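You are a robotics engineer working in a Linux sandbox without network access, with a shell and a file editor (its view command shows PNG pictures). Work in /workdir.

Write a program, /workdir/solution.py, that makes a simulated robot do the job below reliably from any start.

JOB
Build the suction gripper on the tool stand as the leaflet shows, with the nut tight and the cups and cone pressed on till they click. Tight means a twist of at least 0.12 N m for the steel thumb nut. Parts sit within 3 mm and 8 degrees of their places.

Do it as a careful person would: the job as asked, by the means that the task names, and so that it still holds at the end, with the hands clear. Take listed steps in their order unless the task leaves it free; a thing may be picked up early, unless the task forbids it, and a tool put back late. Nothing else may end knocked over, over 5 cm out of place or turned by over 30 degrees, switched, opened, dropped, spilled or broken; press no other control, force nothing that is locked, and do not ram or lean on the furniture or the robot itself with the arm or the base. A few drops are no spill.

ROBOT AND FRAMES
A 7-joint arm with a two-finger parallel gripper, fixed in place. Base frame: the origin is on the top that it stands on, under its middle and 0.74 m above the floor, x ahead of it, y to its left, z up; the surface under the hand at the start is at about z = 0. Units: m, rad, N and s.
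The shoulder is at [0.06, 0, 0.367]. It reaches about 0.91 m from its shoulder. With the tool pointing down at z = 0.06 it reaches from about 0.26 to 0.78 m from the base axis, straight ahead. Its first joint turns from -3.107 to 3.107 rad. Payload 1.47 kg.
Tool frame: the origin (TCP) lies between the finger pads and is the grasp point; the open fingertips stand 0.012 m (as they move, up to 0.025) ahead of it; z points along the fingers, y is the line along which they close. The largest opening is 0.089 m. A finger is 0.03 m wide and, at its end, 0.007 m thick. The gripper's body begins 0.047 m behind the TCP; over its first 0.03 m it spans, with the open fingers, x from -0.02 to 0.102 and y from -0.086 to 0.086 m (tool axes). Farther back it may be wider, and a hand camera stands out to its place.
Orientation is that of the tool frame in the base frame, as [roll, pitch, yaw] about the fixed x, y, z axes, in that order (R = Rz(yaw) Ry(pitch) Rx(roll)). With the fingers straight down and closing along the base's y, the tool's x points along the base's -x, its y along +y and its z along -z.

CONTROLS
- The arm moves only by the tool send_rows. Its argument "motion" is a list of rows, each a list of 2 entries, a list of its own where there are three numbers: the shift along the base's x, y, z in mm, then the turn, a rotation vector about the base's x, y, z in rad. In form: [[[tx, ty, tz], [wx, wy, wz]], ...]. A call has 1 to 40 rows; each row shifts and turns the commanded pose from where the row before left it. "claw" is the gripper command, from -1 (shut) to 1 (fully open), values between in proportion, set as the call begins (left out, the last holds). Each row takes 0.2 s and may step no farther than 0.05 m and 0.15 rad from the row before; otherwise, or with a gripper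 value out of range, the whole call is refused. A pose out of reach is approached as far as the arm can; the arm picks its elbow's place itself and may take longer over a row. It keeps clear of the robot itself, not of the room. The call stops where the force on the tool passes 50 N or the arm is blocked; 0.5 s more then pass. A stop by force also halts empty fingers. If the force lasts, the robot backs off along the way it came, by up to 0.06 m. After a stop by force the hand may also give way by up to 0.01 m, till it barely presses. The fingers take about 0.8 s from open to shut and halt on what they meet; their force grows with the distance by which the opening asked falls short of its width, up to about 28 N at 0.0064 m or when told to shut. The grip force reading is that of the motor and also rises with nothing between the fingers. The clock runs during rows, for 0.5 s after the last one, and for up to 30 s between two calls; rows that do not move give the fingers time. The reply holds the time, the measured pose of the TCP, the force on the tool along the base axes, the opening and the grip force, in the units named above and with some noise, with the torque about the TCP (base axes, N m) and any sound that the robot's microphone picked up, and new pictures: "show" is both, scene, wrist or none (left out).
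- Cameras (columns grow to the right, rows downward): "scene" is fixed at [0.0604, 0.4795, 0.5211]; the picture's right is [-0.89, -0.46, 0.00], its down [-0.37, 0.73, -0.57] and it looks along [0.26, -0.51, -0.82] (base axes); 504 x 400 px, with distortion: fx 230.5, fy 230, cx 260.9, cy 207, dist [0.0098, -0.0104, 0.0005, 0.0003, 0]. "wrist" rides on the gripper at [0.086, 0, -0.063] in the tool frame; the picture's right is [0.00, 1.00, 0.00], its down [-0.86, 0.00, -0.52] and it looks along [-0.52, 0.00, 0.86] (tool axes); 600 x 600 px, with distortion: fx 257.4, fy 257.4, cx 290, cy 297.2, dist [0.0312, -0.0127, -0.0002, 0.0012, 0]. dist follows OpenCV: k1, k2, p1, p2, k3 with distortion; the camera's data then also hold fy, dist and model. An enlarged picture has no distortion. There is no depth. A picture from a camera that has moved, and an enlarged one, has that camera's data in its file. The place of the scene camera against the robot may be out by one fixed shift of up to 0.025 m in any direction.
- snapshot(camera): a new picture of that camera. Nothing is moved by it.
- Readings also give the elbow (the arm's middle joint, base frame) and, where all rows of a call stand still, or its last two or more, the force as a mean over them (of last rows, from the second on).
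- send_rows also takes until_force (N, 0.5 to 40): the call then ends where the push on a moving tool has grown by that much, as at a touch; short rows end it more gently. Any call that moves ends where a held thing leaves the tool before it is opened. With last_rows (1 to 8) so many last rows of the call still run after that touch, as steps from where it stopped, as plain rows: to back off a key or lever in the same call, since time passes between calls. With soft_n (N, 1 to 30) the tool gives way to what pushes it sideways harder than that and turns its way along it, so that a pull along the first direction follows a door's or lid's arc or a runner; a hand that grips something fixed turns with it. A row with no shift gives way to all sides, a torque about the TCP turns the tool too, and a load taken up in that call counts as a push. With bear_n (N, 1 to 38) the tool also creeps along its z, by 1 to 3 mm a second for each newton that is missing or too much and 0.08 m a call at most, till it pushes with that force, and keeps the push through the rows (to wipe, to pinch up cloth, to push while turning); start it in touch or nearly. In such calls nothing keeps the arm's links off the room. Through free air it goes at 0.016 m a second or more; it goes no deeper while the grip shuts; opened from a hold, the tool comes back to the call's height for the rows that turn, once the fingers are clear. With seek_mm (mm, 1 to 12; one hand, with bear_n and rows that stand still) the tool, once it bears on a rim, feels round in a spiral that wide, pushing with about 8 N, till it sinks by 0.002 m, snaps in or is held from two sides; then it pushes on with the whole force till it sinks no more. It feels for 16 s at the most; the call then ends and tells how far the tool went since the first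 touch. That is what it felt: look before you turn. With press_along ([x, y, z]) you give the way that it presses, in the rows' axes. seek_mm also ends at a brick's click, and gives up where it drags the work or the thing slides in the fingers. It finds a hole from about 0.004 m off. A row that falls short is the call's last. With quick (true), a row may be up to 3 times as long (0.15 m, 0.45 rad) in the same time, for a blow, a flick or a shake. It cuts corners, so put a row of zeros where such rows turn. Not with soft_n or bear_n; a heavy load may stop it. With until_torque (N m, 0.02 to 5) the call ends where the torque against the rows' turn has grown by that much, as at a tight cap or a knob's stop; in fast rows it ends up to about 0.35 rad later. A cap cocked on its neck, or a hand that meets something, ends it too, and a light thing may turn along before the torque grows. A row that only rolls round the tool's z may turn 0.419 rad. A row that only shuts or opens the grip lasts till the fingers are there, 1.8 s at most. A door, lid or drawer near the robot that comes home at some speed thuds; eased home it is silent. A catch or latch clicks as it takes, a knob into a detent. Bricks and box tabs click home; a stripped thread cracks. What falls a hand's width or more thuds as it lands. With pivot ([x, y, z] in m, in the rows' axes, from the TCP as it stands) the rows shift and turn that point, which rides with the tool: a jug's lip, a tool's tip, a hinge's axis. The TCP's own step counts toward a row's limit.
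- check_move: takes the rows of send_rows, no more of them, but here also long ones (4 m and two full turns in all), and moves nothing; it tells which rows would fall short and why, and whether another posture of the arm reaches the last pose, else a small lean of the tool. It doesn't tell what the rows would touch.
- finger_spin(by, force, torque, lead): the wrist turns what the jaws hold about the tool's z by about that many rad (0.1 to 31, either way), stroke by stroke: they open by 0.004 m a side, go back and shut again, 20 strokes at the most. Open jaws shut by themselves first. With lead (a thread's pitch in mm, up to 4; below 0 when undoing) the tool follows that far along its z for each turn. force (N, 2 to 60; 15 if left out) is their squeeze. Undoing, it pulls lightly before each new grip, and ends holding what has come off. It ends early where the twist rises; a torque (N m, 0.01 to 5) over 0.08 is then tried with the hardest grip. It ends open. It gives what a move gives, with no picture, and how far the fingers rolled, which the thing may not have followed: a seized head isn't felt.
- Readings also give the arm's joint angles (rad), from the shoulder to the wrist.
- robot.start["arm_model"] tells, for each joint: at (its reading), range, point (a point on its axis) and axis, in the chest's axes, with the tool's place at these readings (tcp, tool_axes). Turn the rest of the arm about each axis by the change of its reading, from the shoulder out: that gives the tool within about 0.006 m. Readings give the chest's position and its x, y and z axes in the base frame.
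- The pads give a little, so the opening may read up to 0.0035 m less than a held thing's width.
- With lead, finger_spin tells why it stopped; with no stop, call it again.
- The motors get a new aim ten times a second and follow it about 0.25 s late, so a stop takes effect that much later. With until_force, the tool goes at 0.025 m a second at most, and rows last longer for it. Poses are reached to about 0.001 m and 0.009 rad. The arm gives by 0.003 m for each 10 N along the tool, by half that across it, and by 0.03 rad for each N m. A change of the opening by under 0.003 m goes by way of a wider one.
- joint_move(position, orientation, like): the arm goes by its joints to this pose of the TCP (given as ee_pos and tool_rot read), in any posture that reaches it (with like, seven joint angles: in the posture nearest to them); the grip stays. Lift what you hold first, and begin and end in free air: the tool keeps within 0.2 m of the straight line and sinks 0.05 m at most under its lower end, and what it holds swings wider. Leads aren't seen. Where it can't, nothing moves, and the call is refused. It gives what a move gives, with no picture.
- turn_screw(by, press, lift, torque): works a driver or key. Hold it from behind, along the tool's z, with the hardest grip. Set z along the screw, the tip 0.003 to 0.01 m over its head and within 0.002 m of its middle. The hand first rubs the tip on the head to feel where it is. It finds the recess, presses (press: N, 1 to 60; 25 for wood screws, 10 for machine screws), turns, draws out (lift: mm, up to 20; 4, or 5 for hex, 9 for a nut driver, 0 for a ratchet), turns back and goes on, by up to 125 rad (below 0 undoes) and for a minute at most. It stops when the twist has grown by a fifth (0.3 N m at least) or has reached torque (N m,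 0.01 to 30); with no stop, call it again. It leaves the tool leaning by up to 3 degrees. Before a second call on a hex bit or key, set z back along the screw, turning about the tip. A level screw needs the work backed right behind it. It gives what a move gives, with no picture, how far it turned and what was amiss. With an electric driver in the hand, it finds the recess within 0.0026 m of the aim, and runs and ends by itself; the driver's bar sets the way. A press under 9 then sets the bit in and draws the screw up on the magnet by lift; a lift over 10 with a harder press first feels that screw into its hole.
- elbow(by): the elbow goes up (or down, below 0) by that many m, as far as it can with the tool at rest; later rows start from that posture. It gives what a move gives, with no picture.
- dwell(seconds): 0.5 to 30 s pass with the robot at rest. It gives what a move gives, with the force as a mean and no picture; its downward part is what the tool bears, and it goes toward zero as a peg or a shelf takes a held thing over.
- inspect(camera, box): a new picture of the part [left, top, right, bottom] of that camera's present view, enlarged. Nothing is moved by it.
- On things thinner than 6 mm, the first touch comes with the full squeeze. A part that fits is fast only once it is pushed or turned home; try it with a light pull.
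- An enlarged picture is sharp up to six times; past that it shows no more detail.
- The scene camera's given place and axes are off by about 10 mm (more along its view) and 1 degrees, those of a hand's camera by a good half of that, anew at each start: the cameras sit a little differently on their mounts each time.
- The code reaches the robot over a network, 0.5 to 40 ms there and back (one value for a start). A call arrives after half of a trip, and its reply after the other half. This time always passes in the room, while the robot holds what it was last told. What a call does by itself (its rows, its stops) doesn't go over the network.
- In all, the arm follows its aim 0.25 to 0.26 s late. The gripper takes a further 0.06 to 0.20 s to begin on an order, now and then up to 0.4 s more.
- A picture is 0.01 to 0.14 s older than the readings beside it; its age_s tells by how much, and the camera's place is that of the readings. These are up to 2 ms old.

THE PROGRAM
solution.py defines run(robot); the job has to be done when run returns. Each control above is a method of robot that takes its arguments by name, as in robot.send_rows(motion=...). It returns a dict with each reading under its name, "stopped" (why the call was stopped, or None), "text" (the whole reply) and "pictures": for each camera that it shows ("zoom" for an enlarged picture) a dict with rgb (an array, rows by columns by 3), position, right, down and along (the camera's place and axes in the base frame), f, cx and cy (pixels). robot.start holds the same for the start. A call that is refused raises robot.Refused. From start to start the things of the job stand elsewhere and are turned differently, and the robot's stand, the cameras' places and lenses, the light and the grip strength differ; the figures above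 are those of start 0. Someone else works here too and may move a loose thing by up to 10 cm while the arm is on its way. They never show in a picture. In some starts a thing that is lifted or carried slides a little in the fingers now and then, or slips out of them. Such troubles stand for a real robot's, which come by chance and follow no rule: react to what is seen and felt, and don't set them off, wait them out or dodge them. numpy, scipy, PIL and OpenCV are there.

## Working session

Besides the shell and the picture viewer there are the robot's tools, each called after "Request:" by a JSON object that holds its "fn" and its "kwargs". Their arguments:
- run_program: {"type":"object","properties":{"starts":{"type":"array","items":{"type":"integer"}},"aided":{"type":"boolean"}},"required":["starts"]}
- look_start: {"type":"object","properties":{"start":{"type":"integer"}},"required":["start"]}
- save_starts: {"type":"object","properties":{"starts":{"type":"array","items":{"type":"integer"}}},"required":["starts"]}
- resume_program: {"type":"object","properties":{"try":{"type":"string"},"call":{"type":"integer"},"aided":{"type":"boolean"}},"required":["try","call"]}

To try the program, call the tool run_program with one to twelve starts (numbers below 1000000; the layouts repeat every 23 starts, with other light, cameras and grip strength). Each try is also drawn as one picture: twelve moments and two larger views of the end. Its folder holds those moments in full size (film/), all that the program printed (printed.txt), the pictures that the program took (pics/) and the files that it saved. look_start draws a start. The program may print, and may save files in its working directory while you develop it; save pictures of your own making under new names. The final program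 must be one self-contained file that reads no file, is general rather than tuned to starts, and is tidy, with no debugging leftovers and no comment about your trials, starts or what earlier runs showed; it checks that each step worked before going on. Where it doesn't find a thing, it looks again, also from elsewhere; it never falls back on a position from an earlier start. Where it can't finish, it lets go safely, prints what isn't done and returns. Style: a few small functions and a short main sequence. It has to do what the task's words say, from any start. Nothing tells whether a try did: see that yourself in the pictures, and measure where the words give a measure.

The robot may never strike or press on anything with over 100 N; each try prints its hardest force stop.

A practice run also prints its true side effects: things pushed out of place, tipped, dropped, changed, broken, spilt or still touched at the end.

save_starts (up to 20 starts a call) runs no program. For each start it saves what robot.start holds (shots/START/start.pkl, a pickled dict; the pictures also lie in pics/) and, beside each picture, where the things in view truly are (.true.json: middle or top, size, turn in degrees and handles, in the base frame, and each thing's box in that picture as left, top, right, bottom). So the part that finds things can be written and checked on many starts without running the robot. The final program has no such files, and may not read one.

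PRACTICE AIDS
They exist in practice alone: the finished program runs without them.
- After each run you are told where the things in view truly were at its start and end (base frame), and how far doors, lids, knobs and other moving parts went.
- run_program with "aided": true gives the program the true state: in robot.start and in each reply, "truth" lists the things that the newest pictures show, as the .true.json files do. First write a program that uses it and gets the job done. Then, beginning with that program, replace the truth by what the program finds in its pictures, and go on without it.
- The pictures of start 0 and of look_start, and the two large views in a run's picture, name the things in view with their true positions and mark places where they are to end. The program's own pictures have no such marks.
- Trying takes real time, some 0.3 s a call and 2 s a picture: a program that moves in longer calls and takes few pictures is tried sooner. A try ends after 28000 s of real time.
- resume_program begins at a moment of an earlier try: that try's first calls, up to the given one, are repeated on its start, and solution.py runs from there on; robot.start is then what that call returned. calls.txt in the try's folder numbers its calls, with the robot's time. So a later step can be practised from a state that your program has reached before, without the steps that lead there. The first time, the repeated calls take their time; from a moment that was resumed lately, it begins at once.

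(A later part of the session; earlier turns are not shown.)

```bash
cd /workdir && ls && wc -l src/*.py && cat mk.sh && cat src/1_shapes.py
```

```text
__pycache__
aid.py
base.py
dev.py
ed.py
geo.py
geo0.pkl
geo1.pkl
geo2.py
geo3.py
mk.sh
mont.py
pics
runs
shots
solution.py
src
start0
t1.py
t2.py
t3.py
t4.py
t5.py
t6.py
t7.py
t8.py
t9.py
view
vis0.py
x1.py
  229 src/1_shapes.py
  272 src/2_vision.py
  207 src/3_arm.py
  192 src/4_table.py
  240 src/5_handle.py
  215 src/6_job.py
   23 src/debug.py
 1378 total
#!/bin/bash
# mk.sh [final | extra.py]
cd /workdir
if [ "$1" = final ]; then cat src/[1-9]*.py | grep -v '#D$' > solution.py; else cat src/[1-9]*.py $1 src/debug.py > solution.py; fi
python3 -m py_compile solution.py && wc -l solution.py
"""Builds the suction gripper on the tool stand, in the order of the leaflet.

Things are found by fitting their outlines to pictures of the hand camera. Each part is first brought
upright and within easy reach, then picked, lined up with its seat in one picture and fitted by feel.
"""
import itertools
from contextlib import suppress
from dataclasses import dataclass

import cv2
import numpy as np
from numpy.linalg import inv, norm
from scipy.spatial import ConvexHull, cKDTree
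from scipy.spatial.transform import Rotation

MM = 0.001
X, Y, Z = np.eye(3)


class Trouble(Exception):
    """A step did not work out."""


# ---------------------------------------------------------------- poses

def pose(place=(0, 0, 0), turn=(0, 0, 0)):
    T = np.eye(4)
    T[:3, :3], T[:3, 3] = cv2.Rodrigues(np.array(turn, float))[0], place
    return T


def turned(axis, angle):
    return pose(turn=axis * angle)


def placed(T, place):
    return pose(place - T[:3, 3]) @ T


def raised(T, height):
    return pose(Z * height) @ T


def apply(T, points):
    return points @ T[:3, :3].T + T[:3, 3]


def turn_between(A, B):
    return Rotation.from_matrix(B[:3, :3] @ A[:3, :3].T).as_rotvec()


def swing(a, b):
    """The shortest turn that takes the unit vector a to b, as a rotation vector."""
    axis = np.cross(a, b)
    return axis / (norm(axis) + 1e-12) * np.arctan2(norm(axis), a @ b)


def wrap(angle, period=2 * np.pi):
    return (angle + period / 2) % period - period / 2


def grid(centre, radius, step):
    """Points on the table in a disc."""
    line = np.arange(-(radius // step), radius // step + 1) * step
    points = np.stack(np.meshgrid(line, line, [0.0]), -1).reshape(-1, 3)
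    return points[norm(points, axis=1) <= radius] + [centre[0], centre[1], 0]


# ---------------------------------------------------------------- shapes (given in mm)

def lathe(*profile, x=0, y=0):
    """Circles (radius, height) about an upright axis."""
    a = np.linspace(0, 2 * np.pi, 32, endpoint=False)
    return np.vstack([np.c_[x + r * np.cos(a), y + r * np.sin(a), z + 0 * a] for r, z in profile]) * MM


def block(*profile, x=0, y=0):
    """Rectangles (half length, half width, height) about an upright axis."""
    signs = (1, 1), (-1, 1), (-1, -1), (1, -1)
    return np.array([(x + i * a, y + j * b, z) for a, b, z in profile for i, j in signs]) * MM


def rounded(a, b, low, high, radius):
    """A block with rounded edges."""
    ways = np.array([w for w in itertools.product((-1, 0, 1), repeat=3) if any(w)])
    core = block((a - radius, b - radius, low + radius), (a - radius, b - radius, high - radius))
    points = (core[:, None] + ways / norm(ways, axis=1)[:, None] * radius * MM).reshape(-1, 3)
    return points[ConvexHull(points).vertices]


def around(count, colour, points):
    return [(colour, apply(turned(Z, 2 * np.pi * k / count), points)) for k in range(count)]


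def rims(*circles):
    return [("rim", lathe(circle)) for circle in circles]


class Shape:
    """Convex solids of given colours and the rims of holes in them.

    folds: the symmetry about z (0: round). rests: the angles about x, in degrees, at which it can lie.
    """

    def __init__(self, *pieces, folds=0, rests=(0,)):
        self.pieces, self.folds, self.rests = pieces, folds, rests
        self.colour = pieces[0][0]
        self.corners = np.vstack([points for _, points in pieces])
        self.middle = (self.corners.min(0) + self.corners.max(0)) / 2
        self.radius = norm(self.corners - self.middle, axis=1).max()
        hulls = {k: ConvexHull(points) for k, (colour, points) in enumerate(pieces) if colour != "rim"}
        self.faces = {k: np.unique(hull.equations.round(6), axis=0) for k, hull in hulls.items()}
        self.skin = np.vstack([self.cover(hull, max(2.5 * MM, self.radius / 25)) for hull in hulls.values()])

    @staticmethod
    def cover(hull, spacing):
        """Points all over a solid's surface."""
        points = [hull.points]
        for a, b, c in hull.points[hull.simplices]:
            n = int(max(norm(b - a), norm(c - a), norm(c - b)) / spacing) + 1
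            i, j = np.tril_indices(n + 1)
            points.append(a + np.outer(i / n, b - a) + np.outer(j / n, c - b))
        points = np.vstack(points)
        return points[np.unique((points / spacing).round(), axis=0, return_index=True)[1]]

    def holds(self, points, depth):
        """Which points lie deeper than that inside."""
        return np.any([(points @ F[:, :3].T + F[:, 3]).max(1) < -depth for F in self.faces.values()], axis=0)

    def outline(self, T, count):
        """Visible edges of the shape at T in a camera's frame: points, tangents and the colours inside them."""
        starts, steps, owner = [], [], []
        for k, (colour, points) in enumerate(self.pieces):
            if colour != "rim":
                C = apply(T, points)
                points = points[cv2.convexHull(np.float32(C[:, :2] / C[:, 2:] / MM), returnPoints=False).ravel()]
            starts.append(points)
            steps.append(np.roll(points, -1, 0) - points)
            owner += [k] * len(points)
        starts, steps = np.vstack(starts), np.vstack(steps)
        lengths = norm(steps, axis=1)
        at = (np.arange(count) + 0.5) / count * lengths.sum()
        edge = np.searchsorted(lengths.cumsum(), at)
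        tangents, owner = steps[edge] / lengths[edge, None], np.array(owner)[edge]
        points = starts[edge] + steps[edge] - tangents * (lengths.cumsum()[edge] - at)[:, None]
        colours = np.array([colour for colour, _ in self.pieces])[owner]
        eye, seen = inv(T)[:3, 3], np.ones(count, bool)
        slack = np.where(colours == "rim", 1.1 * MM, -0.1 * MM)[:, None]
        for k, F in self.faces.items():
            near, far = points @ F[:, :3].T + F[:, 3] + slack, F[:, :3] @ eye + F[:, 3]
            cut = near / (near - far + 1e-12)
            enters, leaves = np.where(near > far, cut, 0).max(1).clip(0), np.where(near < far, cut, 1).min(1)
            seen &= (enters >= leaves) | (owner == k)
        return points[seen], tangents[seen], colours[seen]

    def resting(self, angle, yaw):
        """The pose in which it lies on the table with its middle over the origin."""
        T = turned(Z, yaw) @ turned(X, np.radians(angle))
        x, y, _ = apply(T, self.middle)
        return pose([-x, -y, -apply(T, self.corners)[:, 2].min()]) @ T


ARM = np.vstack([lathe((11, 0), (11, 10), x=x) for x in (-79, 79)])
SHAPES = {
    "leaflet": Shape(("light", np.vstack([block((2, 210, 0)), block((2, 210, 263), x=137)])), folds=1),
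    "leaflet zone": Shape(("light", np.vstack([block((120, 225, 0), x=105), block((20, 225, 280), x=140)]))),
    "wall": Shape(("light", block((5, 1000, 0), (5, 1000, 1000)))),
    "robot": Shape(("dark", block((145, 173, 63), (145, 173, 102), x=2, y=50)), ("grey", lathe((105, 0), (105, 63))),
                   ("light", lathe((65, 102), (65, 420), x=60)), ("dark", lathe((32, 102), (32, 700), x=-100, y=170))),
    "board": Shape(("light", block((107, 48, 0), (107, 48, 10))),
                   *[("light", lathe((4, 10), (3, 18), x=x, y=y)) for x in (-88, -29, 29, 88) for y in (-27, 27)],
                   folds=2),
    "rest": Shape(("dark", block((86, 25, 0), (86, 25, 6))),
                  *[("dark", block((a, 25, 6), (a, 25, 17), x=x))
                    for a, x in ((8.7, -77.3), (18, -43.5), (18, 0), (18, 43.5), (8.7, 77.3))], folds=2),
    "stand": Shape(("dark", rounded(55, 55, 0, 10, 1.2)), ("steel", lathe((20, 10), (20, 33), (19, 34))),
                   ("steel", block((8, 8, 34), (8, 8, 43.5), (6.5, 6.5, 45))),
                   *around(4, "steel", lathe((4.4, 10), (4.4, 12.5), (3.9, 13), x=43, y=43)), folds=4),
    "cross": Shape(("light", block((22, 22, 0), (22, 22, 10))), *around(4, "light", ARM)[:2],
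                   *around(4, "steel", lathe((8, 10), (8, 22.5), x=51)),
                   *around(4, "steel", lathe((4, 10), (4, 48.5), (2.5, 50), x=79)),
                   *around(4, "rim", lathe((3.15, 22), x=51)), ("rim", block((9.2, 9.2, 9))), folds=4),
    "adapter": Shape(("dark", lathe((25, 0), (25, 20.9), (23.9, 22))),
                     ("steel", block((9, 9, 22), (9, 9, 42.5), (7.5, 7.5, 44))),
                     ("steel", lathe((4, 44), (4, 69.5), (2.5, 71))), folds=4, rests=(0, 90, 113)),
    "manifold": Shape(("red", lathe((28, 0), (28, 13))), *rims((28, 13)), ("rim", block((9.25, 9.25, 12))),
                      ("rim", block((9.25, 9.25, 1))), *around(4, "rim", lathe((3.15, 12), x=21)),
                      folds=4, rests=(0, 180)),
    "bridge": Shape(("blue", rounded(21, 6, 11, 26.6, 2.7)),
                    *around(2, "steel", lathe((2, 0), (3, 1), (3, 11), x=15)), folds=2, rests=(0, 90, 180)),
    "cup": Shape(("green", lathe((8, 24.9), (13.7, 28.3), (13.7, 29.3))),
                 ("green", lathe((8, 19.9), (12.5, 21.9), (12.5, 22.9), (8, 24.9))),
                 ("green", lathe((8, 13), (12, 15.9), (12, 16.9), (8, 18.9))),
                 ("brass", lathe((8, 0), (8, 13))), *rims((4.1, 1)), rests=(0, 77, 180)),
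    "sleeve": Shape(("brass", lathe((8, 0), (8, 25.5))), *rims((4.1, 24.5), (4.1, 1)), rests=(0, 90)),
    "cone": Shape(("brass", lathe((8, 0), (8, 14.7), (1.9, 27))), rests=(0, 90)),
    "nut": Shape(("grey", lathe((11.6, 13.8), (11.5, 14))), ("steel", lathe((11.9, 3.5), (11.9, 12.5), (11.2, 13.6))),
                 ("steel", lathe((7.8, 0), (7.8, 3.5))), *rims((5.15, 14), (5.15, 0)), rests=(0, 90, 180)),
}


@dataclass(eq=False)
class Thing:
    kind: str
    T: np.ndarray
    score: float = 0.0
    length: float = 0.0

    @property
    def shape(self):
        return SHAPES[self.kind]

    @property
    def middle(self):
        return apply(self.T, self.shape.middle)

    @property
    def skin(self):
        return apply(self.T, self.shape.skin)

    @property
    def solids(self):
        return [apply(self.T, points) for colour, points in self.shape.pieces if colour != "rim"]

    @property
    def lean(self):
        return np.arccos(np.clip(self.T[2, 2], -1, 1))
```

```bash
cd /workdir && cat src/2_vision.py
```

```text
# ---------------------------------------------------------------- pictures

def blur(image, sigma):
    return cv2.GaussianBlur(np.float32(image), (0, 0), sigma)


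def ramp(value, zero, one):
    return np.clip((value - zero) / (one - zero), 0, 1)


def sample(image, uv):
    """The image at a two-dimensional array of pixel places."""
    return cv2.remap(image, np.float32(uv), None, cv2.INTER_LINEAR, borderMode=cv2.BORDER_REPLICATE)


def largest_patch(share):
    _, labels, stats, _ = cv2.connectedComponentsWithStats(cv2.morphologyEx(np.uint8(share > 0.7), cv2.MORPH_OPEN, None))
    return np.float32(labels == 1 + stats[1:, cv2.CC_STAT_AREA].argmax())


def white_balance(rgb):
    """Gains that give the table's pale green mat its usual colour."""
    r, g, b = blur(rgb, 2).transpose(2, 0, 1)
    green = 2 * g - r - b
    pale = (g > 90) & (green < 45) & (abs(r - b) < 25)
    mat = pale & (green > np.percentile(green[pale], 97) - 9)
    r, g, b = (np.median(c[mat]) for c in (r, g, b))
    return np.float32([(g - 15) / r, 1, (g - 8) / b])


class View:
    """A picture without distortion, with its camera, its colour classes and the pixels that can be trusted."""

    def __init__(self, picture, gains, mount):
        rgb, self.f = picture["rgb"], picture["f"]
        self.centre = np.array([picture["cx"], picture["cy"]]) - 0.5
        if "dist" in picture:
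            K = np.array([[self.f, 0, self.centre[0]], [0, self.f, self.centre[1]], [0, 0, 1]])
            rgb = cv2.undistort(rgb, K, np.array(picture["dist"]))
        axes = Rotation.from_matrix(np.c_[picture["right"], picture["down"], picture["along"]])
        self.given, self.mount = pose(picture["position"], axes.as_rotvec()), mount
        self.rgb = blur(rgb * gains, 0.8).clip(0, 255)
        self.lab = cv2.cvtColor(self.rgb / 255, cv2.COLOR_RGB2Lab) * np.float32([1, 2, 2])
        self.colours = self.classes(blur(self.rgb, 0.8))
        self.hand = []
        self.hide([])

    @staticmethod
    def classes(rgb):
        g = rgb[..., 1]
        r, b = rgb[..., 0] - g, rgb[..., 2] - g
        c = {"green": ramp(r, -26, -36) * ramp(b, 6, -2), "blue": ramp(b, 12, 22) * ramp(r, 0, -10),
             "brass": ramp(b, -12, -22) * ramp(r, -12, -4), "red": ramp(r, 14, 28) * ramp(b + r / 2, -4, 6)}
        plain = 1 - np.max(list(c.values()), axis=0)
        c["mat"] = plain * ramp(r + b, -9, -15) * ramp(abs(r - b + 7), 20, 14)
        c["grey"] = plain - c["mat"]
        level = np.median(g[c["mat"] >= min(0.9, c["mat"].max())])
        c["dark"], c["light"] = c["grey"] * ramp(g / level, 0.8, 0.65), c["grey"] * ramp(g / level, 0.45, 0.6)
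        c["steel"] = plain
        return c

    @property
    def T(self):
        return self.given @ self.mount

    def pixels(self, points):
        C = apply(inv(self.T), points)
        return C[..., :2] / C[..., 2:].clip(0.01) * self.f + self.centre

    def scale(self, point):
        """Pixels per metre there."""
        return self.f / max(apply(inv(self.T), point)[2], 0.01)

    def hide(self, solids):
        """Trusts all but the border and what these convex solids cover."""
        clear = np.zeros(self.rgb.shape[:2], np.float32)
        clear[3:-3, 3:-3] = 1
        for points in solids:
            points = points[apply(inv(self.T), points)[:, 2] > 0.01]
            if len(points):
                cv2.fillConvexPoly(clear, cv2.convexHull(np.int32(self.pixels(points))), 0)
        self.clear, self.layers = clear, {}

    def shows(self, points):
        return self.at(self.clear, points) > 0.5

    def at(self, image, points):
        """The image's values at these points; 0 beyond its border."""
        u, v = np.int32((self.pixels(points) + 1).clip(0, np.array(image.shape[::-1]) + 1).round()).T
        return np.pad(image, 1)[v, u]

    def evidence(self, shrink):
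        """At a smaller size: layers for a nearby edge in each of 8 directions, then one for each colour."""
        if shrink not in self.layers:
            def small(image):
                return cv2.resize(image, None, fx=1 / shrink, fy=1 / shrink, interpolation=cv2.INTER_AREA)
            gy, gx = np.gradient(small(self.lab), axis=(0, 1))
            xx, yy, xy = (gx * gx).sum(2), (gy * gy).sum(2), (gx * gy).sum(2)
            strength, angle = (xx + yy) / (xx + yy + 12), np.arctan2(2 * xy, xx - yy) / 2
            layers = [blur(cv2.dilate(strength * np.cos(angle - k * np.pi / 8) ** 8, np.ones((3, 3))), 0.8)
                      for k in range(8)]
            layers = np.array(layers + [small(np.float32(c)) for c in self.colours.values()])
            clear = small(self.clear) > 0.9
            self.layers[shrink] = np.where(clear, layers, 0.3).astype(np.float32)
        return self.layers[shrink]

    def outline(self, shape, T, count):
        """A shape's edges here: points, their pixels, outward normals and inner colours."""
        points, tangents, colours = shape.outline(inv(self.T) @ T, count)
        uv = self.pixels(apply(T, points))
        along = self.pixels(apply(T, points + tangents * MM)) - uv
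        return apply(T, points), uv, along[:, ::-1] * [1, -1] / (norm(along, axis=1)[:, None] + 1e-9), colours

    def nearest_edges(self, uv, normals, reach):
        """How many pixels along each normal the likeliest edge lies, and how clear it is (0 to 1)."""
        steps = np.arange(-int(2.5 * reach) - 2, int(2.5 * reach) + 3)
        line, side = uv[:, None] + normals[:, None] * steps[:, None], normals[:, None, ::-1] * [1, -1]
        left, middle, right = (sample(self.lab, line + k * side) for k in (-1, 0, 1))
        profile = (left + middle + right) / 3
        slope = norm(profile[:, 2:] - profile[:, :-2], axis=2)
        a, b, c, steps = slope[:, :-2], slope[:, 1:-1], slope[:, 2:], steps[2:-2]
        clarity = ((b >= a) & (b > c)) * b ** 2 / (b ** 2 + 3 * ((right - left)[:, 2:-2] ** 2).sum(2) + 9)
        best = np.arange(len(uv)), (clarity * b / (b + 8) * np.exp(-0.5 * (steps / reach) ** 2)).argmax(1)
        a, b, c = a[best], b[best], c[best]
        return steps[best[1]] + np.clip(0.5 * (a - c) / (a - 2 * b + c - 1e-9), -0.5, 0.5), clarity[best]


# ---------------------------------------------------------------- finding things

def misfit(view, thing, reach):
    """For each edge point: the point, the way across the line of sight to the edge seen, how far, a weight."""
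    points, uv, normals, _ = view.outline(thing.shape, thing.T, 200 + 25 * len(thing.shape.pieces))
    scale = view.scale(thing.middle)
    reach = max(1.2, reach * scale)
    offset, clarity = view.nearest_edges(uv, normals, reach)
    C = apply(inv(view.T), points)
    ways = np.c_[normals, -(normals * C[:, :2]).sum(1) / C[:, 2]] @ view.T[:3, :3].T
    weight = clarity * view.shows(points) / (1 + (offset / (0.7 * reach)) ** 2)
    return points, ways, offset * C[:, 2] / view.f, weight


def refine(views, thing, slack, axes=np.eye(3), reach=2 * MM):
    """Moves a thing's outline onto the edges seen.

    slack tells how far it may be off along (mm) and about (degrees) the given axes.
    """
    thing, moved = Thing(thing.kind, thing.T), np.zeros(6)
    slack = np.array(slack) * np.repeat([MM, np.pi / 180], 3)
    for reach in np.geomspace(reach, 0.3 * MM, 7):
        H, g = np.eye(6), -moved
        for view in views:
            points, ways, error, weight = misfit(view, thing, reach)
            J = np.c_[ways @ axes, np.cross(points - thing.middle, ways) @ axes] * slack
            weight = weight / (0.8 * MM) ** 2
            H, g = H + J.T @ (J * weight[:, None]), g + J.T @ (weight * error)
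        step = np.linalg.solve(H, g)
        moved += step
        shift, turn = (step * slack).reshape(2, 3) @ axes.T
        thing.T = pose(thing.middle + shift, turn) @ pose(-thing.middle) @ thing.T
    thing.score, thing.length = agreement(views, thing)
    return thing


def calibrate(views, thing):
    """Finds how the camera truly sits on its mount, from views of one upright thing on the table."""
    for reach in np.geomspace(8 * MM, 0.3 * MM, 24):
        H, g = np.diag([0.3] * 3 + [0.003] * 3 + [0.3, 0.3, 0.003]), np.zeros(9)
        for view in views:
            points, ways, error, weight = misfit(view, thing, reach)
            own = ways @ view.T[:3, :3]
            J = np.c_[-own, np.cross(own, apply(inv(view.T), points)), ways[:, :2],
                      np.cross(points - thing.middle, ways)[:, 2]]
            H, g = H + J.T @ (J * weight[:, None]), g + J.T @ (weight * error)
        step = np.linalg.solve(H, g)
        thing.T = pose([*step[6:8], 0]) @ thing.T @ turned(Z, step[8])
        for view in views:
            view.mount = view.mount @ pose(step[:3], step[3:6])
    return views[0].mount


def agreement(views, thing):
    """How well edges and colours bear the thing out, from 0 to 1, and about how long the edges in view are."""
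    edges, colour, seen, length = [], [], [], 0.0
    for view in views:
        points, uv, normals, colours = view.outline(thing.shape, thing.T, 300)
        scale, shown = view.scale(thing.middle), view.shows(points)
        reach = 0.8 + scale * max(0.3 * MM, thing.shape.radius / 150)
        offset, clarity = view.nearest_edges(uv, normals, reach)
        edges += list((clarity * np.exp(-0.5 * (offset / reach) ** 2))[shown])
        seen.append(shown.mean())
        length += shown.sum() * np.median(norm(np.diff(points, axis=0), axis=1))
        for name in set(colours) - {"rim", "steel"}:
            inside = sample(view.colours[name], (uv - normals * (2 * reach + MM * scale))[None])[0]
            colour += list(inside[shown & (colours == name)])
    return np.mean(edges or [0]) * np.mean(colour or [0.8]) ** 0.5 * ramp(max(seen), 0.1, 0.6), length


def match(views, shape, T, places, tolerance):
    """A rough score of the shape at T, shifted to each of the places."""
    edges, colour = [], []
    for view in views:
        points, _, normals, colours = view.outline(shape, T, 70 + 8 * len(shape.pieces))
        shrink = int(np.clip(round(view.scale(points[0]) * tolerance / 1.6), 1, 10))
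        layers, names = view.evidence(shrink), list(view.colours)
        uv = np.float32((view.pixels(points + places[:, None]) + 0.5) / shrink)
        painted = ~np.isin(colours, ("rim", "steel"))
        directions = np.int32((np.arctan2(normals[:, 1], normals[:, 0]) * 8 / np.pi).round()) % 8
        paints = np.int32([8 + names.index(name) for name in colours[painted]])
        for found, layer, where in ((edges, directions, uv), (colour, paints, (uv - 2.5 * normals)[:, painted])):
            where = np.int32(where).clip(0, np.array(layers.shape[:0:-1]) - 1)
            found.append(layers[layer, where[..., 1], where[..., 0]])
    colour = np.hstack(colour)
    return np.hstack(edges).mean(1) * (colour.mean(1) if colour.size else 0.8) ** 0.5


def guesses(views, kind, places, tolerance):
    """The best rough poses of a kind of thing among places that lie close together, for each way it can rest."""
    shape, centre = SHAPES[kind], places.mean(0)
    for angle in shape.rests:
        folds = shape.folds if angle % 180 == 0 else 1
        yaws = np.arange(0, 2 * np.pi / folds, 2.5 * tolerance / shape.radius) if folds else [0.0]
        poses = [shape.resting(angle, yaw) for yaw in yaws]
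        scores = np.array([match(views, shape, pose(centre) @ T, places - centre, tolerance) for T in poses])
        for _ in range(4):
            i, j = np.unravel_index(scores.argmax(), scores.shape)
            if scores[i, j] > 0.33:
                yield Thing(kind, pose(places[j]) @ poses[i], scores[i, j])
            scores[:, norm((places - places[j])[:, :2], axis=1) < shape.radius] = 0


def find(views, kind, centre, radius, ground):
    """Likely things of a kind within a disc; ground() keeps the places worth trying and gives them their height."""
    shape = SHAPES[kind]
    tolerance = max(1.6 * MM, shape.radius / 22)
    places = ground(grid(centre, radius, 1.4 * tolerance))
    for view in views:
        size = int(shape.radius * view.scale(centre)) // 2 * 2 + 1
        share = cv2.blur(np.float32(view.colours[shape.colour] * view.clear), (size, size))
        places = places[view.at(share, places + min(shape.middle[2], 0.015) * Z) > 0.25]
    group = np.unique(((places - centre)[:, :2] / (0.3 * views[0].T[2, 3])).round() @ [1, 1000], return_inverse=True)[1]
    rough = [guess for k in set(group) for guess in guesses(views, kind, places[group == k], tolerance)]
    rough = [a for a in rough
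             if not any(norm(a.middle - b.middle) < shape.radius and a.score < 0.75 * b.score for b in rough)]
    slack = (20, 20, 3, 2, 2, 20) if len(views) > 1 else (20, 20, 0.5, 0, 0, 20)
    return best_first(refine(views, guess, slack, reach=1.2 * tolerance) for guess in best_first(rough)[:14])


def best_first(things):
    return sorted(things, key=lambda thing: -thing.score)


def overlap(a, b):
    """Whether two finds claim the same room."""
    distance = norm(a.middle - b.middle)
    if distance > a.shape.radius + b.shape.radius:
        return False
    return distance < 0.013 or any(p.shape.holds(apply(inv(p.T), q.skin), -MM).mean() > 0.2 for p, q in ((a, b), (b, a)))


def merit(thing):
    """Among rival finds, one that explains more edges or stands upright is the likelier."""
    return thing.score * thing.length ** 0.25 * (1.1 if thing.lean < 0.3 else 1)


def distinct(things):
    kept = []
    for thing in sorted(things, key=merit, reverse=True):
        if not any(overlap(thing, other) for other in kept):
            kept.append(thing)
    return kept
```

```bash
cd /workdir && cat src/3_arm.py src/4_table.py
```

```text
# ---------------------------------------------------------------- the arm

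SHOULDER = np.array([0.06, 0, 0.367])
OPEN = 0.0886
STILL = [[0, 0, 0], [0, 0, 0]]


def bearing(point):
    return np.arctan2(point[1], point[0] - SHOULDER[0])


def span(points):
    return norm((points - SHOULDER)[..., :2], axis=-1)


def tool_pose(heading, reach, height, sideways=0.0, outwards=0.0, spin=0.0):
    """A pose in the arm's own terms. Without tilt and spin, the tool points down with its camera on the far side."""
    return (pose([*SHOULDER[:2], height], Z * heading) @ pose(X * reach, [sideways, -outwards, 0])
            @ turned(Z, spin) @ turned(X, np.pi))


def posture(T):
    """The arguments of tool_pose for T."""
    heading = bearing(T[:3, 3])
    local = turned(Z, -heading) @ T
    tilt = swing(-Z, local[:3, 2])
    x = (pose(turn=-tilt) @ local)[:3, 0]
    return np.array([heading, span(T[:3, 3]), T[2, 3], tilt[0], -tilt[1], np.arctan2(x[1], x[0])])


def forearm(T):
    """Points along the forearm for this pose of the tool, or None if it is out of reach."""
    flange = T[:3, 3] - 0.247 * T[:3, 2]
    side = turned(Z, bearing(flange))[:3, 1]
    across = np.cross(side, T[:3, 2])
    wrist = flange + 0.076 * across / norm(across)
    distance = norm(wrist - SHOULDER)
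    if not 0.17 < distance < 0.635:
        return None
    way, along = (wrist - SHOULDER) / distance, (distance ** 2 + 0.298 ** 2 - 0.351 ** 2) / (2 * distance)
    return np.linspace(wrist, SHOULDER + way * along + np.cross(way, side) * np.sqrt(0.298 ** 2 - along ** 2), 8)


def fingertip(width):
    """How far the fingertips stand ahead of the TCP."""
    return np.sqrt(0.055 ** 2 - ((width - 0.018) / 2) ** 2) - 0.0298


def hand_boxes(width):
    """The fingers, then the gripper's body and camera, as ranges along the tool's axes."""
    a, tip = width / 2 / MM, fingertip(width) / MM
    finger = [((-x, x), (a, a + y), (tip - far, tip - near))
              for x, y, near, far in ((15.5, 7, 0, 39), (8, 13, 8, 50), (13, 17, 39, 58), (9, 32, 50, 68), (12, 53, 62, 90))]
    body = [((-29, 29), (-54, 54), (-77, -45)), ((-57, 42), (-55, 55), (-150, -77)), ((-50, 50), (-50, 50), (-310, -150)),
            ((70, 114), (-19, 19), (-102, -57)), ((42, 90), (-15, 15), (-130, -82))]
    return np.array(finger + [(x, (-y[1], -y[0]), z) for x, y, z in finger] + body) * MM


def hand_solids(T, width):
    return apply(T, hand_boxes(width)[:, [0, 1, 2], list(itertools.product((0, 1), repeat=3))])


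def hand_in_view(T, width):
    return [*hand_solids(T, width)[:10], apply(T, block((62, 80, -45)))]


def lowest(T, width):
    return hand_solids(T, width)[..., 2].min()


class Clutter:
    """Things to keep clear of."""

    def __init__(self, things):
        self.points = np.vstack([thing.skin for thing in things])
        self.tree = cKDTree(self.points)

    def distance(self, points, most=0.03):
        return self.tree.query(points, distance_upper_bound=most)[0].clip(0, most)

    def gap(self, T, width, held=None):
        """The room left around hand, forearm and held part; below 0 where the pose is impossible."""
        arm = forearm(T)
        if arm is None or arm[0, 2] < 0.075:
            return -1.0
        points, boxes = apply(inv(T), self.points), hand_boxes(width)
        points = points[(abs(points - [0.03, 0, -0.14]) < [0.115, 0.125, 0.195]).all(1)][:, None]
        gaps = [norm(np.maximum(boxes[..., 0] - points, points - boxes[..., 1]).clip(0), axis=2).min(initial=0.03),
                self.distance(arm, 0.1).min() - 0.065]
        return min(gaps + ([self.distance(apply(T, held.skin)).min()] if held else []))


class Arm:
    """The robot's calls, with the pose that it was last told (aim) and the part in its fingers (held)."""

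    def __init__(self, robot):
        self.robot, self.reply, self.held, self.clicks = robot, robot.start, None, 0
        self.aim = self.T

    @property
    def T(self):
        return pose(self.reply["ee_pos"], Rotation.from_euler("xyz", self.reply["tool_rot"]).as_rotvec())

    @property
    def width(self):
        return float(np.clip(self.reply["grip_width"], 0, OPEN))

    @property
    def force(self):
        return np.array(self.reply.get("mean force", self.reply["wrist_force"]))

    def call(self, control, **arguments):
        self.reply = getattr(self.robot, control)(**arguments)
        self.aim = self.T
        sounds = " ".join(line for line in self.reply["text"].splitlines() if line.startswith("heard"))
        self.clicks += "snap" in sounds or "click" in sounds
        if sounds or self.reply["stopped"]: note("   !", control, self.reply["clock"], self.reply["ee_pos"], self.force, sounds, self.reply["stopped"])  #D
        if self.held and self.width < 0.007:
            self.held = None
            raise Trouble("the part slipped out of the fingers")
        return self.reply["stopped"]

    def rows(self, path, step, turn):
        rows = []
        for A, B in zip([self.aim, *path], path):
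            shift, rotation = B[:3, 3] - A[:3, 3], turn_between(A, B)
            n = int(max(norm(shift) / step, norm(rotation) / turn)) + 1
            rows += [[(shift / MM / n).tolist(), (rotation / n).tolist()]] * n
        return rows

    def can_follow(self, path):
        try:
            sparse = path[::-(len(path) // 36 + 1)][::-1]
            text = self.robot.check_move(motion=self.rows(sparse, 1, 3))["text"]
        except self.robot.Refused:
            return False
        if "would fall short" in text: note("   unreachable", posture(path[-1]), text[:300].replace("\n", " | "))  #D
        return "would fall short" not in text

    def move(self, *path, step=0.045, rest=1, **options):
        rows = self.rows(path, step, 0.14) + [STILL] * rest
        for first in range(0, len(rows), 40):
            stop = self.call("send_rows", motion=rows[first:first + 40], **options)
            if stop:
                raise Trouble(f"the arm was stopped: {stop}")
        if norm((self.T - path[-1])[:3, 3]) > 0.015 or norm(turn_between(self.T, path[-1])) > 0.1:
            raise Trouble("the arm fell short of its aim")
        self.aim = path[-1]

    def settle(self, T, within=0.5 * MM):
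        """Goes to a nearby pose and corrects what the joints leave over."""
        self.move(T, step=0.01)
        for _ in range(5):
            shift, rotation = (T - self.T)[:3, 3], turn_between(self.T, T)
            if norm(shift * [1, 1, 0.6]) < within and norm(rotation) < 0.009:
                break
            self.aim = placed(pose(turn=-0.6 * rotation) @ T, T[:3, 3] - 0.7 * shift)
            self.move(T)

    def set_fingers(self, width):
        self.move(self.aim, rest=4, claw=float(np.clip(2 * width / OPEN - 1, -1, 1)))

    def let_go(self):
        self.held = None
        self.set_fingers(self.width + 0.009)

    def route(self, goal, width, clutter, floor):
        """A way round the shoulder to the goal that rises over whatever is in between, or None."""
        if clutter.gap(goal, width, self.held) < 0.003:
            return None
        start, end = posture(self.aim), posture(goal)
        roll = self.reply["joint angles"][6]
        start[5] = wrap(start[5] + roll) - roll
        stations = np.linspace(start, end, int(max(abs(end - start) / [0.06, 0.035, 0.035, 0.1, 0.1, 0.12])) + 2)
        if self.held:
            stations[1:-1, 2] = min(start[2], end[2])
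        for station in stations:
            while not self.is_free(tool_pose(*station), width, clutter, floor):
                station[2] += 0.015
                if station[2] > 0.65:
                    return None
        heights = np.max([np.pad(stations[:, 2], 2, "edge")[k:k + len(stations)] for k in range(5)], axis=0)
        stations[:, 2] = np.minimum(np.maximum.accumulate(heights), np.maximum.accumulate(heights[::-1])[::-1])
        descent = [raised(goal, h) for h in np.arange(0, stations[-1, 2] - end[2] + MM, 0.03)]
        if min(clutter.gap(T, width, self.held) for T in descent) < 0.003:
            return None
        return [tool_pose(*station) for station in stations] + [goal]

    def is_free(self, T, width, clutter, floor):
        bottom = min(lowest(T, width), apply(T, self.held.skin)[:, 2].min() if self.held else 1)
        return bottom > floor and clutter.gap(T, width, self.held) > 0.02

    def raise_elbow(self):
        """Brings an elbow that has wandered sideways back over the line to the hand."""
        side = turned(Z, bearing(self.aim[:3, 3] - 0.247 * self.aim[:3, 2]))[:3, 1]
        if abs((self.reply["elbow"] - SHOULDER) @ side) > 0.07 and self.aim[2, 2] < -0.95:
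            self.call("elbow", by=0.2)
            note("   elbow", (self.reply["elbow"] - SHOULDER) @ side, self.reply["joint angles"])  #D

    def unfold(self, heading):
        """Takes the arm high over the table, with its elbow up and room to roll the hand both ways."""
        self.move(raised(self.aim, max(0.0, 0.45 - self.aim[2, 3])))
        T = tool_pose(heading, 0.36, 0.6, outwards=0.25)
        self.call("joint_move", position=T[:3, 3].tolist(), like=[heading, 0, 0, 1.3, 0, 1.6, 0],
                  orientation=Rotation.from_matrix(T[:3, :3]).as_euler("xyz").tolist())


# ---------------------------------------------------------------- what is where

FIXTURES = {"stand": (0.055, 0.055), "board": (0.107, 0.048), "rest": (0.086, 0.025)}  # half sizes of their tops
COUNTS = {"cross": 1, "adapter": 1, "manifold": 1, "bridge": 4, "cup": 4, "sleeve": 4, "cone": 1, "nut": 1}


class Table:
    """Looks with the hand camera and keeps the places of the mat, the fixtures and the loose parts."""

    def __init__(self, arm):
        self.arm, self.wanted = arm, dict(COUNTS)
        self.fixed, self.parts = {"robot": Thing("robot", np.eye(4))}, []
        picture = arm.reply["pictures"]["wrist"]
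        self.gains, self.mount, self.mat = white_balance(picture["rgb"]), np.eye(4), None
        self.lens = View(picture, self.gains, self.mount)
        self.lens.given = inv(arm.T) @ self.lens.given

    def clutter(self, *ignored, extra=()):
        return Clutter([t for t in [*self.fixed.values(), *self.parts, *extra] if t not in ignored])

    def on_mat(self, places, margin):
        return (places[..., :2] @ self.mat[:, :2].T + self.mat[:, 2]).max(-1) < -margin

    def ground(self, places):
        """The places that are on the mat, raised to the top of a fixture where there is one."""
        places = places[self.on_mat(places, -0.01)]
        for kind in FIXTURES.keys() & self.fixed.keys():
            places[(abs(apply(inv(self.fixed[kind].T), places)[:, :2]) < FIXTURES[kind]).all(1), 2] = 0.01
        return places

    def go(self, goal, width=None, then=()):
        """Travels to the goal if it, and the poses to follow, can be reached."""
        arm = self.arm
        floor = 0.085 if self.wanted["cross"] else 0.045
        path = arm.route(goal, arm.width if width is None else width, self.clutter(), floor)
        if path is None or not arm.can_follow([*path, *then]):
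            return False
        arm.move(*path, **({} if width is None else {"claw": min(1.0, 2 * width / OPEN - 1)}))
        arm.raise_elbow()
        return True

    def picture(self, target, radius):
        """An enlarged view of the surroundings of a point."""
        point = apply(inv(self.arm.T), target)
        size = self.lens.clear.shape[0]
        half = int(np.clip(radius * self.lens.scale(point), size / 12, size / 2))
        u, v = (int(c) for c in self.lens.pixels(point).clip(half, size - half))
        reply = self.arm.robot.inspect(camera="wrist", box=[u - half, v - half, u + half, v + half])
        view = View(reply["pictures"]["zoom"], self.gains, self.mount)
        view.hand = hand_in_view(self.arm.T, self.arm.width)
        keep(view, reply, self)  #D
        return self.masked(view, "robot", "leaflet", "build")

    def masked(self, view, *kinds, extra=()):
        view.hide(view.hand + [s for kind in kinds if kind in self.fixed for s in self.fixed[kind].solids] + list(extra))
        return view

    def look(self, target, radius, distance, spin=0.0, slant=0.5, lean=0.0):
        """A view of the target from the wished-for side, or from the nearest that the arm can take."""
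        changes = itertools.product((0, 0.05, 0.12), (0, 0.35, -0.35, 0.7, -0.7), (0, 0.25, -0.25, 0.5, -0.5, 0.75),
                                    (0, 0.5, -0.5))
        for farther, sideways, outwards, turn in sorted(changes, key=lambda c: np.abs(c) @ [8, 2, 1, 1]):
            T = tool_pose(bearing(target), 0, 0, sideways, lean + outwards, spin + turn)
            ray = np.array([-np.sin(slant), 0, np.cos(slant)]) * (distance + farther)
            T = placed(T, target - T[:3, :3] @ (self.lens.T[:3, 3] + ray))
            if self.in_sight(apply(T, self.lens.T[:3, 3]), target) and forearm(T) is not None and self.go(T, OPEN):
                return self.picture(target, radius)
        raise Trouble("no place to look from")

    def in_sight(self, eye, target):
        line = np.linspace(eye, target, 40)
        screens = [self.fixed[kind] for kind in ("robot", "leaflet zone") if kind in self.fixed]
        return not any(t.shape.holds(apply(inv(t.T), line), -0.012).any() for t in screens)

    def overview(self):
        """Finds the mat and the leaflet from high above."""
        heading, cells, seen, views = bearing(self.arm.T[:3, 3]), grid(SHOULDER, 1.15, 0.01), 0, []
        for turn in (0, 0, -0.4, 0.4):
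            self.arm.unfold(heading + turn)
            views.append(self.picture(self.arm.T[:3, 3] * [1, 1, 0], 2))
            seen = np.maximum(seen, views[-1].at(largest_patch(views[-1].colours["mat"] * views[-1].clear), cells))
            corners = cv2.boxPoints(cv2.minAreaRect(np.float32(cells[seen > 0, :2])))
            self.mat, heading = ConvexHull(corners).equations, bearing(corners.mean(0))
            found = find(views[-1:], "leaflet", np.r_[corners.mean(0), 0], 0.7, lambda p: p[self.on_mat(p, 0.07)])
            found = best_first(refine(views, leaflet, (20, 20, 2, 0, 0, 10), reach=0.015) for leaflet in found)
            note("overview", corners.ravel().round(2), found[:3])  #D
            if len(views) > 1 and found and found[0].score > 0.5:
                x, y, offset = max(self.mat, key=lambda edge: edge[:2] @ found[0].T[:2, 0])
                self.fixed.update({"leaflet": found[0], "leaflet zone": Thing("leaflet zone", found[0].T),
                                   "wall": Thing("wall", turned(Z, np.arctan2(y, x)) @ pose(X * (0.02 - offset)))})
                return
        raise Trouble("the leaflet was not found")

    def sweep(self, spin):
        """Views that cover the mat."""
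        cells = self.ground(grid(SHOULDER, 0.95, 0.03))
        cells, views = cells[Clutter([self.fixed["robot"], self.fixed["leaflet zone"]]).distance(cells, 0.1) > 0.065], []
        behind = (apply(inv(self.fixed["leaflet"].T), cells)[:, 0] > 0.1) & (span(cells) > 0.4)
        cells = cells[~behind & (abs(bearing(cells.T)) < 2.5)]
        while len(cells):
            near = cells[norm(cells - cells[bearing(cells.T).argmin()], axis=1) < 0.16]
            target = max(near, key=lambda cell: (norm(cells - cell, axis=1) < 0.16).sum())
            cells = cells[norm(cells - target, axis=1) > 0.16]
            with suppress(Trouble):
                views.append((target, self.look(target, 0.2, 0.46, spin, 0.25, -0.2 * (span(target) < 0.35))))
                cells = cells[views[-1][1].at(cv2.erode(views[-1][1].clear, np.ones((81, 81))), cells) < 0.5]
        return views

    def search(self, views, kinds):
        return [thing for target, view in views for kind in kinds
                for thing in find([view], kind, target, 0.3, self.ground) if thing.score > 0.42]

    def calibrate(self, stand):
        """Measures the stand's place and, with it, the camera's mount."""
        self.fixed["stand"] = stand
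        views = [self.look(stand.middle, 0.09, distance, spin, slant) for distance, spin, slant in
                 ((0.4, -1.7, 0.1), (0.22, -1.7, 0.5), (0.2, 0, 0.5), (0.22, 1.7, 0.5), (0.4, 1.7, 0.1))]
        mount = calibrate(views, stand)
        note("calibrated", stand, mount[:3, 3] / MM, turn_between(np.eye(4), mount) / MM, [agreement([v], stand)[0].round(2) for v in views])  #D
        if min(agreement([view], stand)[0] for view in views) < 0.4:
            del self.fixed["stand"]
            raise Trouble("the tool stand was not found")
        self.mount = mount

    def survey(self, spin=0.0):
        """Finds everything on the mat anew."""
        views = self.sweep(spin)
        if "stand" not in self.fixed:
            stands = best_first(self.search(views, ["stand"]))
            if not stands:
                raise Trouble("the tool stand was not found")
            self.calibrate(Thing("stand", raised(stands[0].T, -stands[0].T[2, 3])))
        for _, view in views:
            view.mount = self.mount
            self.masked(view, "robot", "leaflet", "build", extra=self.fixed["stand"].solids[1:3])
        for kind in ("board", "rest"):
            self.fixed.pop(kind, None)
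            self.fixed.update({kind: thing for thing in distinct(self.search(views, [kind]))[:1]})
        self.parts = distinct(self.search(views, self.kinds()))
        note("survey", len(views), list(self.fixed.values())[3:], "\n   ", {k: " ".join("%.2f%s" % (p.score, "/%d" % np.degrees(p.lean) * int(p.lean > .1)) for p in best_first(self.loose(k))) for k in COUNTS})  #D
        for part in best_first(self.parts)[::-1]:
            rivals, count = best_first(self.loose(part.kind)), self.wanted[part.kind]
            if part in rivals and len(rivals) > count:
                self.parts.remove(part)
                if part.score > 0.75 * rivals[count - 1].score:
                    with suppress(Trouble):
                        self.study(part.middle)

    def look_around(self, place):
        """Adds the parts that have newly turned up round a place."""
        view = self.look(place * [1, 1, 0], 0.2, 0.42, slant=0.25)
        found = distinct(self.search([(place, view)], self.kinds()))
        known = [part for part in found if any(overlap(part, other) for other in self.parts)]
        for part in best_first(set(found) - set(known)):
            if len(self.loose(part.kind)) < self.wanted[part.kind] or part.score > 0.7:
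                self.parts.append(part)
                note("  turned up", part)  #D

    def kinds(self):
        return [kind for kind, count in self.wanted.items() if count]

    def loose(self, kind):
        return [part for part in self.parts if part.kind == kind]

    def study(self, target, radius=0.045):
        """Looks closely from two sides and renews what is known of the parts within that distance."""
        def near(part):
            return norm((part.middle - target)[:2]) < radius
        size = radius + max([0.025] + [0.7 * part.shape.radius for part in self.parts if near(part)])
        views = [self.look(target, size, max(0.22, 2.5 * size), spin) for spin in self.sides()]
        found = [thing for kind in self.kinds() for thing in find(views, kind, target, radius + 0.012, self.ground)]
        note("  study", target, best_first(found)[:7])  #D
        found = [self.levelled(views, thing) for thing in distinct(thing for thing in found if thing.score > 0.45)]
        others = [part for part in self.parts if not near(part)]
        found = [a for a in found if not any(overlap(a, b) and b.shape.radius > 1.5 * a.shape.radius for b in others)]
        self.parts = found + [a for a in others if not any(overlap(a, b) for b in found)]
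        note("     ->", found)  #D
        return found

    def sides(self):
        return (0.9, -0.9) if posture(self.arm.aim)[5] > 0 else (-0.9, 0.9)

    def levelled(self, views, thing):
        """A part that seems nearly upright on the ground does stand on it."""
        foot = thing.T[:3, 3]
        level = 0.01 * round(foot[2] / 0.01)
        if thing.lean > 0.07 or abs(foot[2] - level) > 0.0025:
            return thing
        T = placed(pose(turn=swing(thing.T[:3, 2], Z)) @ thing.T, np.r_[thing.middle[:2], level])
        return refine(views, Thing(thing.kind, T), (5, 5, 0.3, 0, 0, 5), reach=MM)
```

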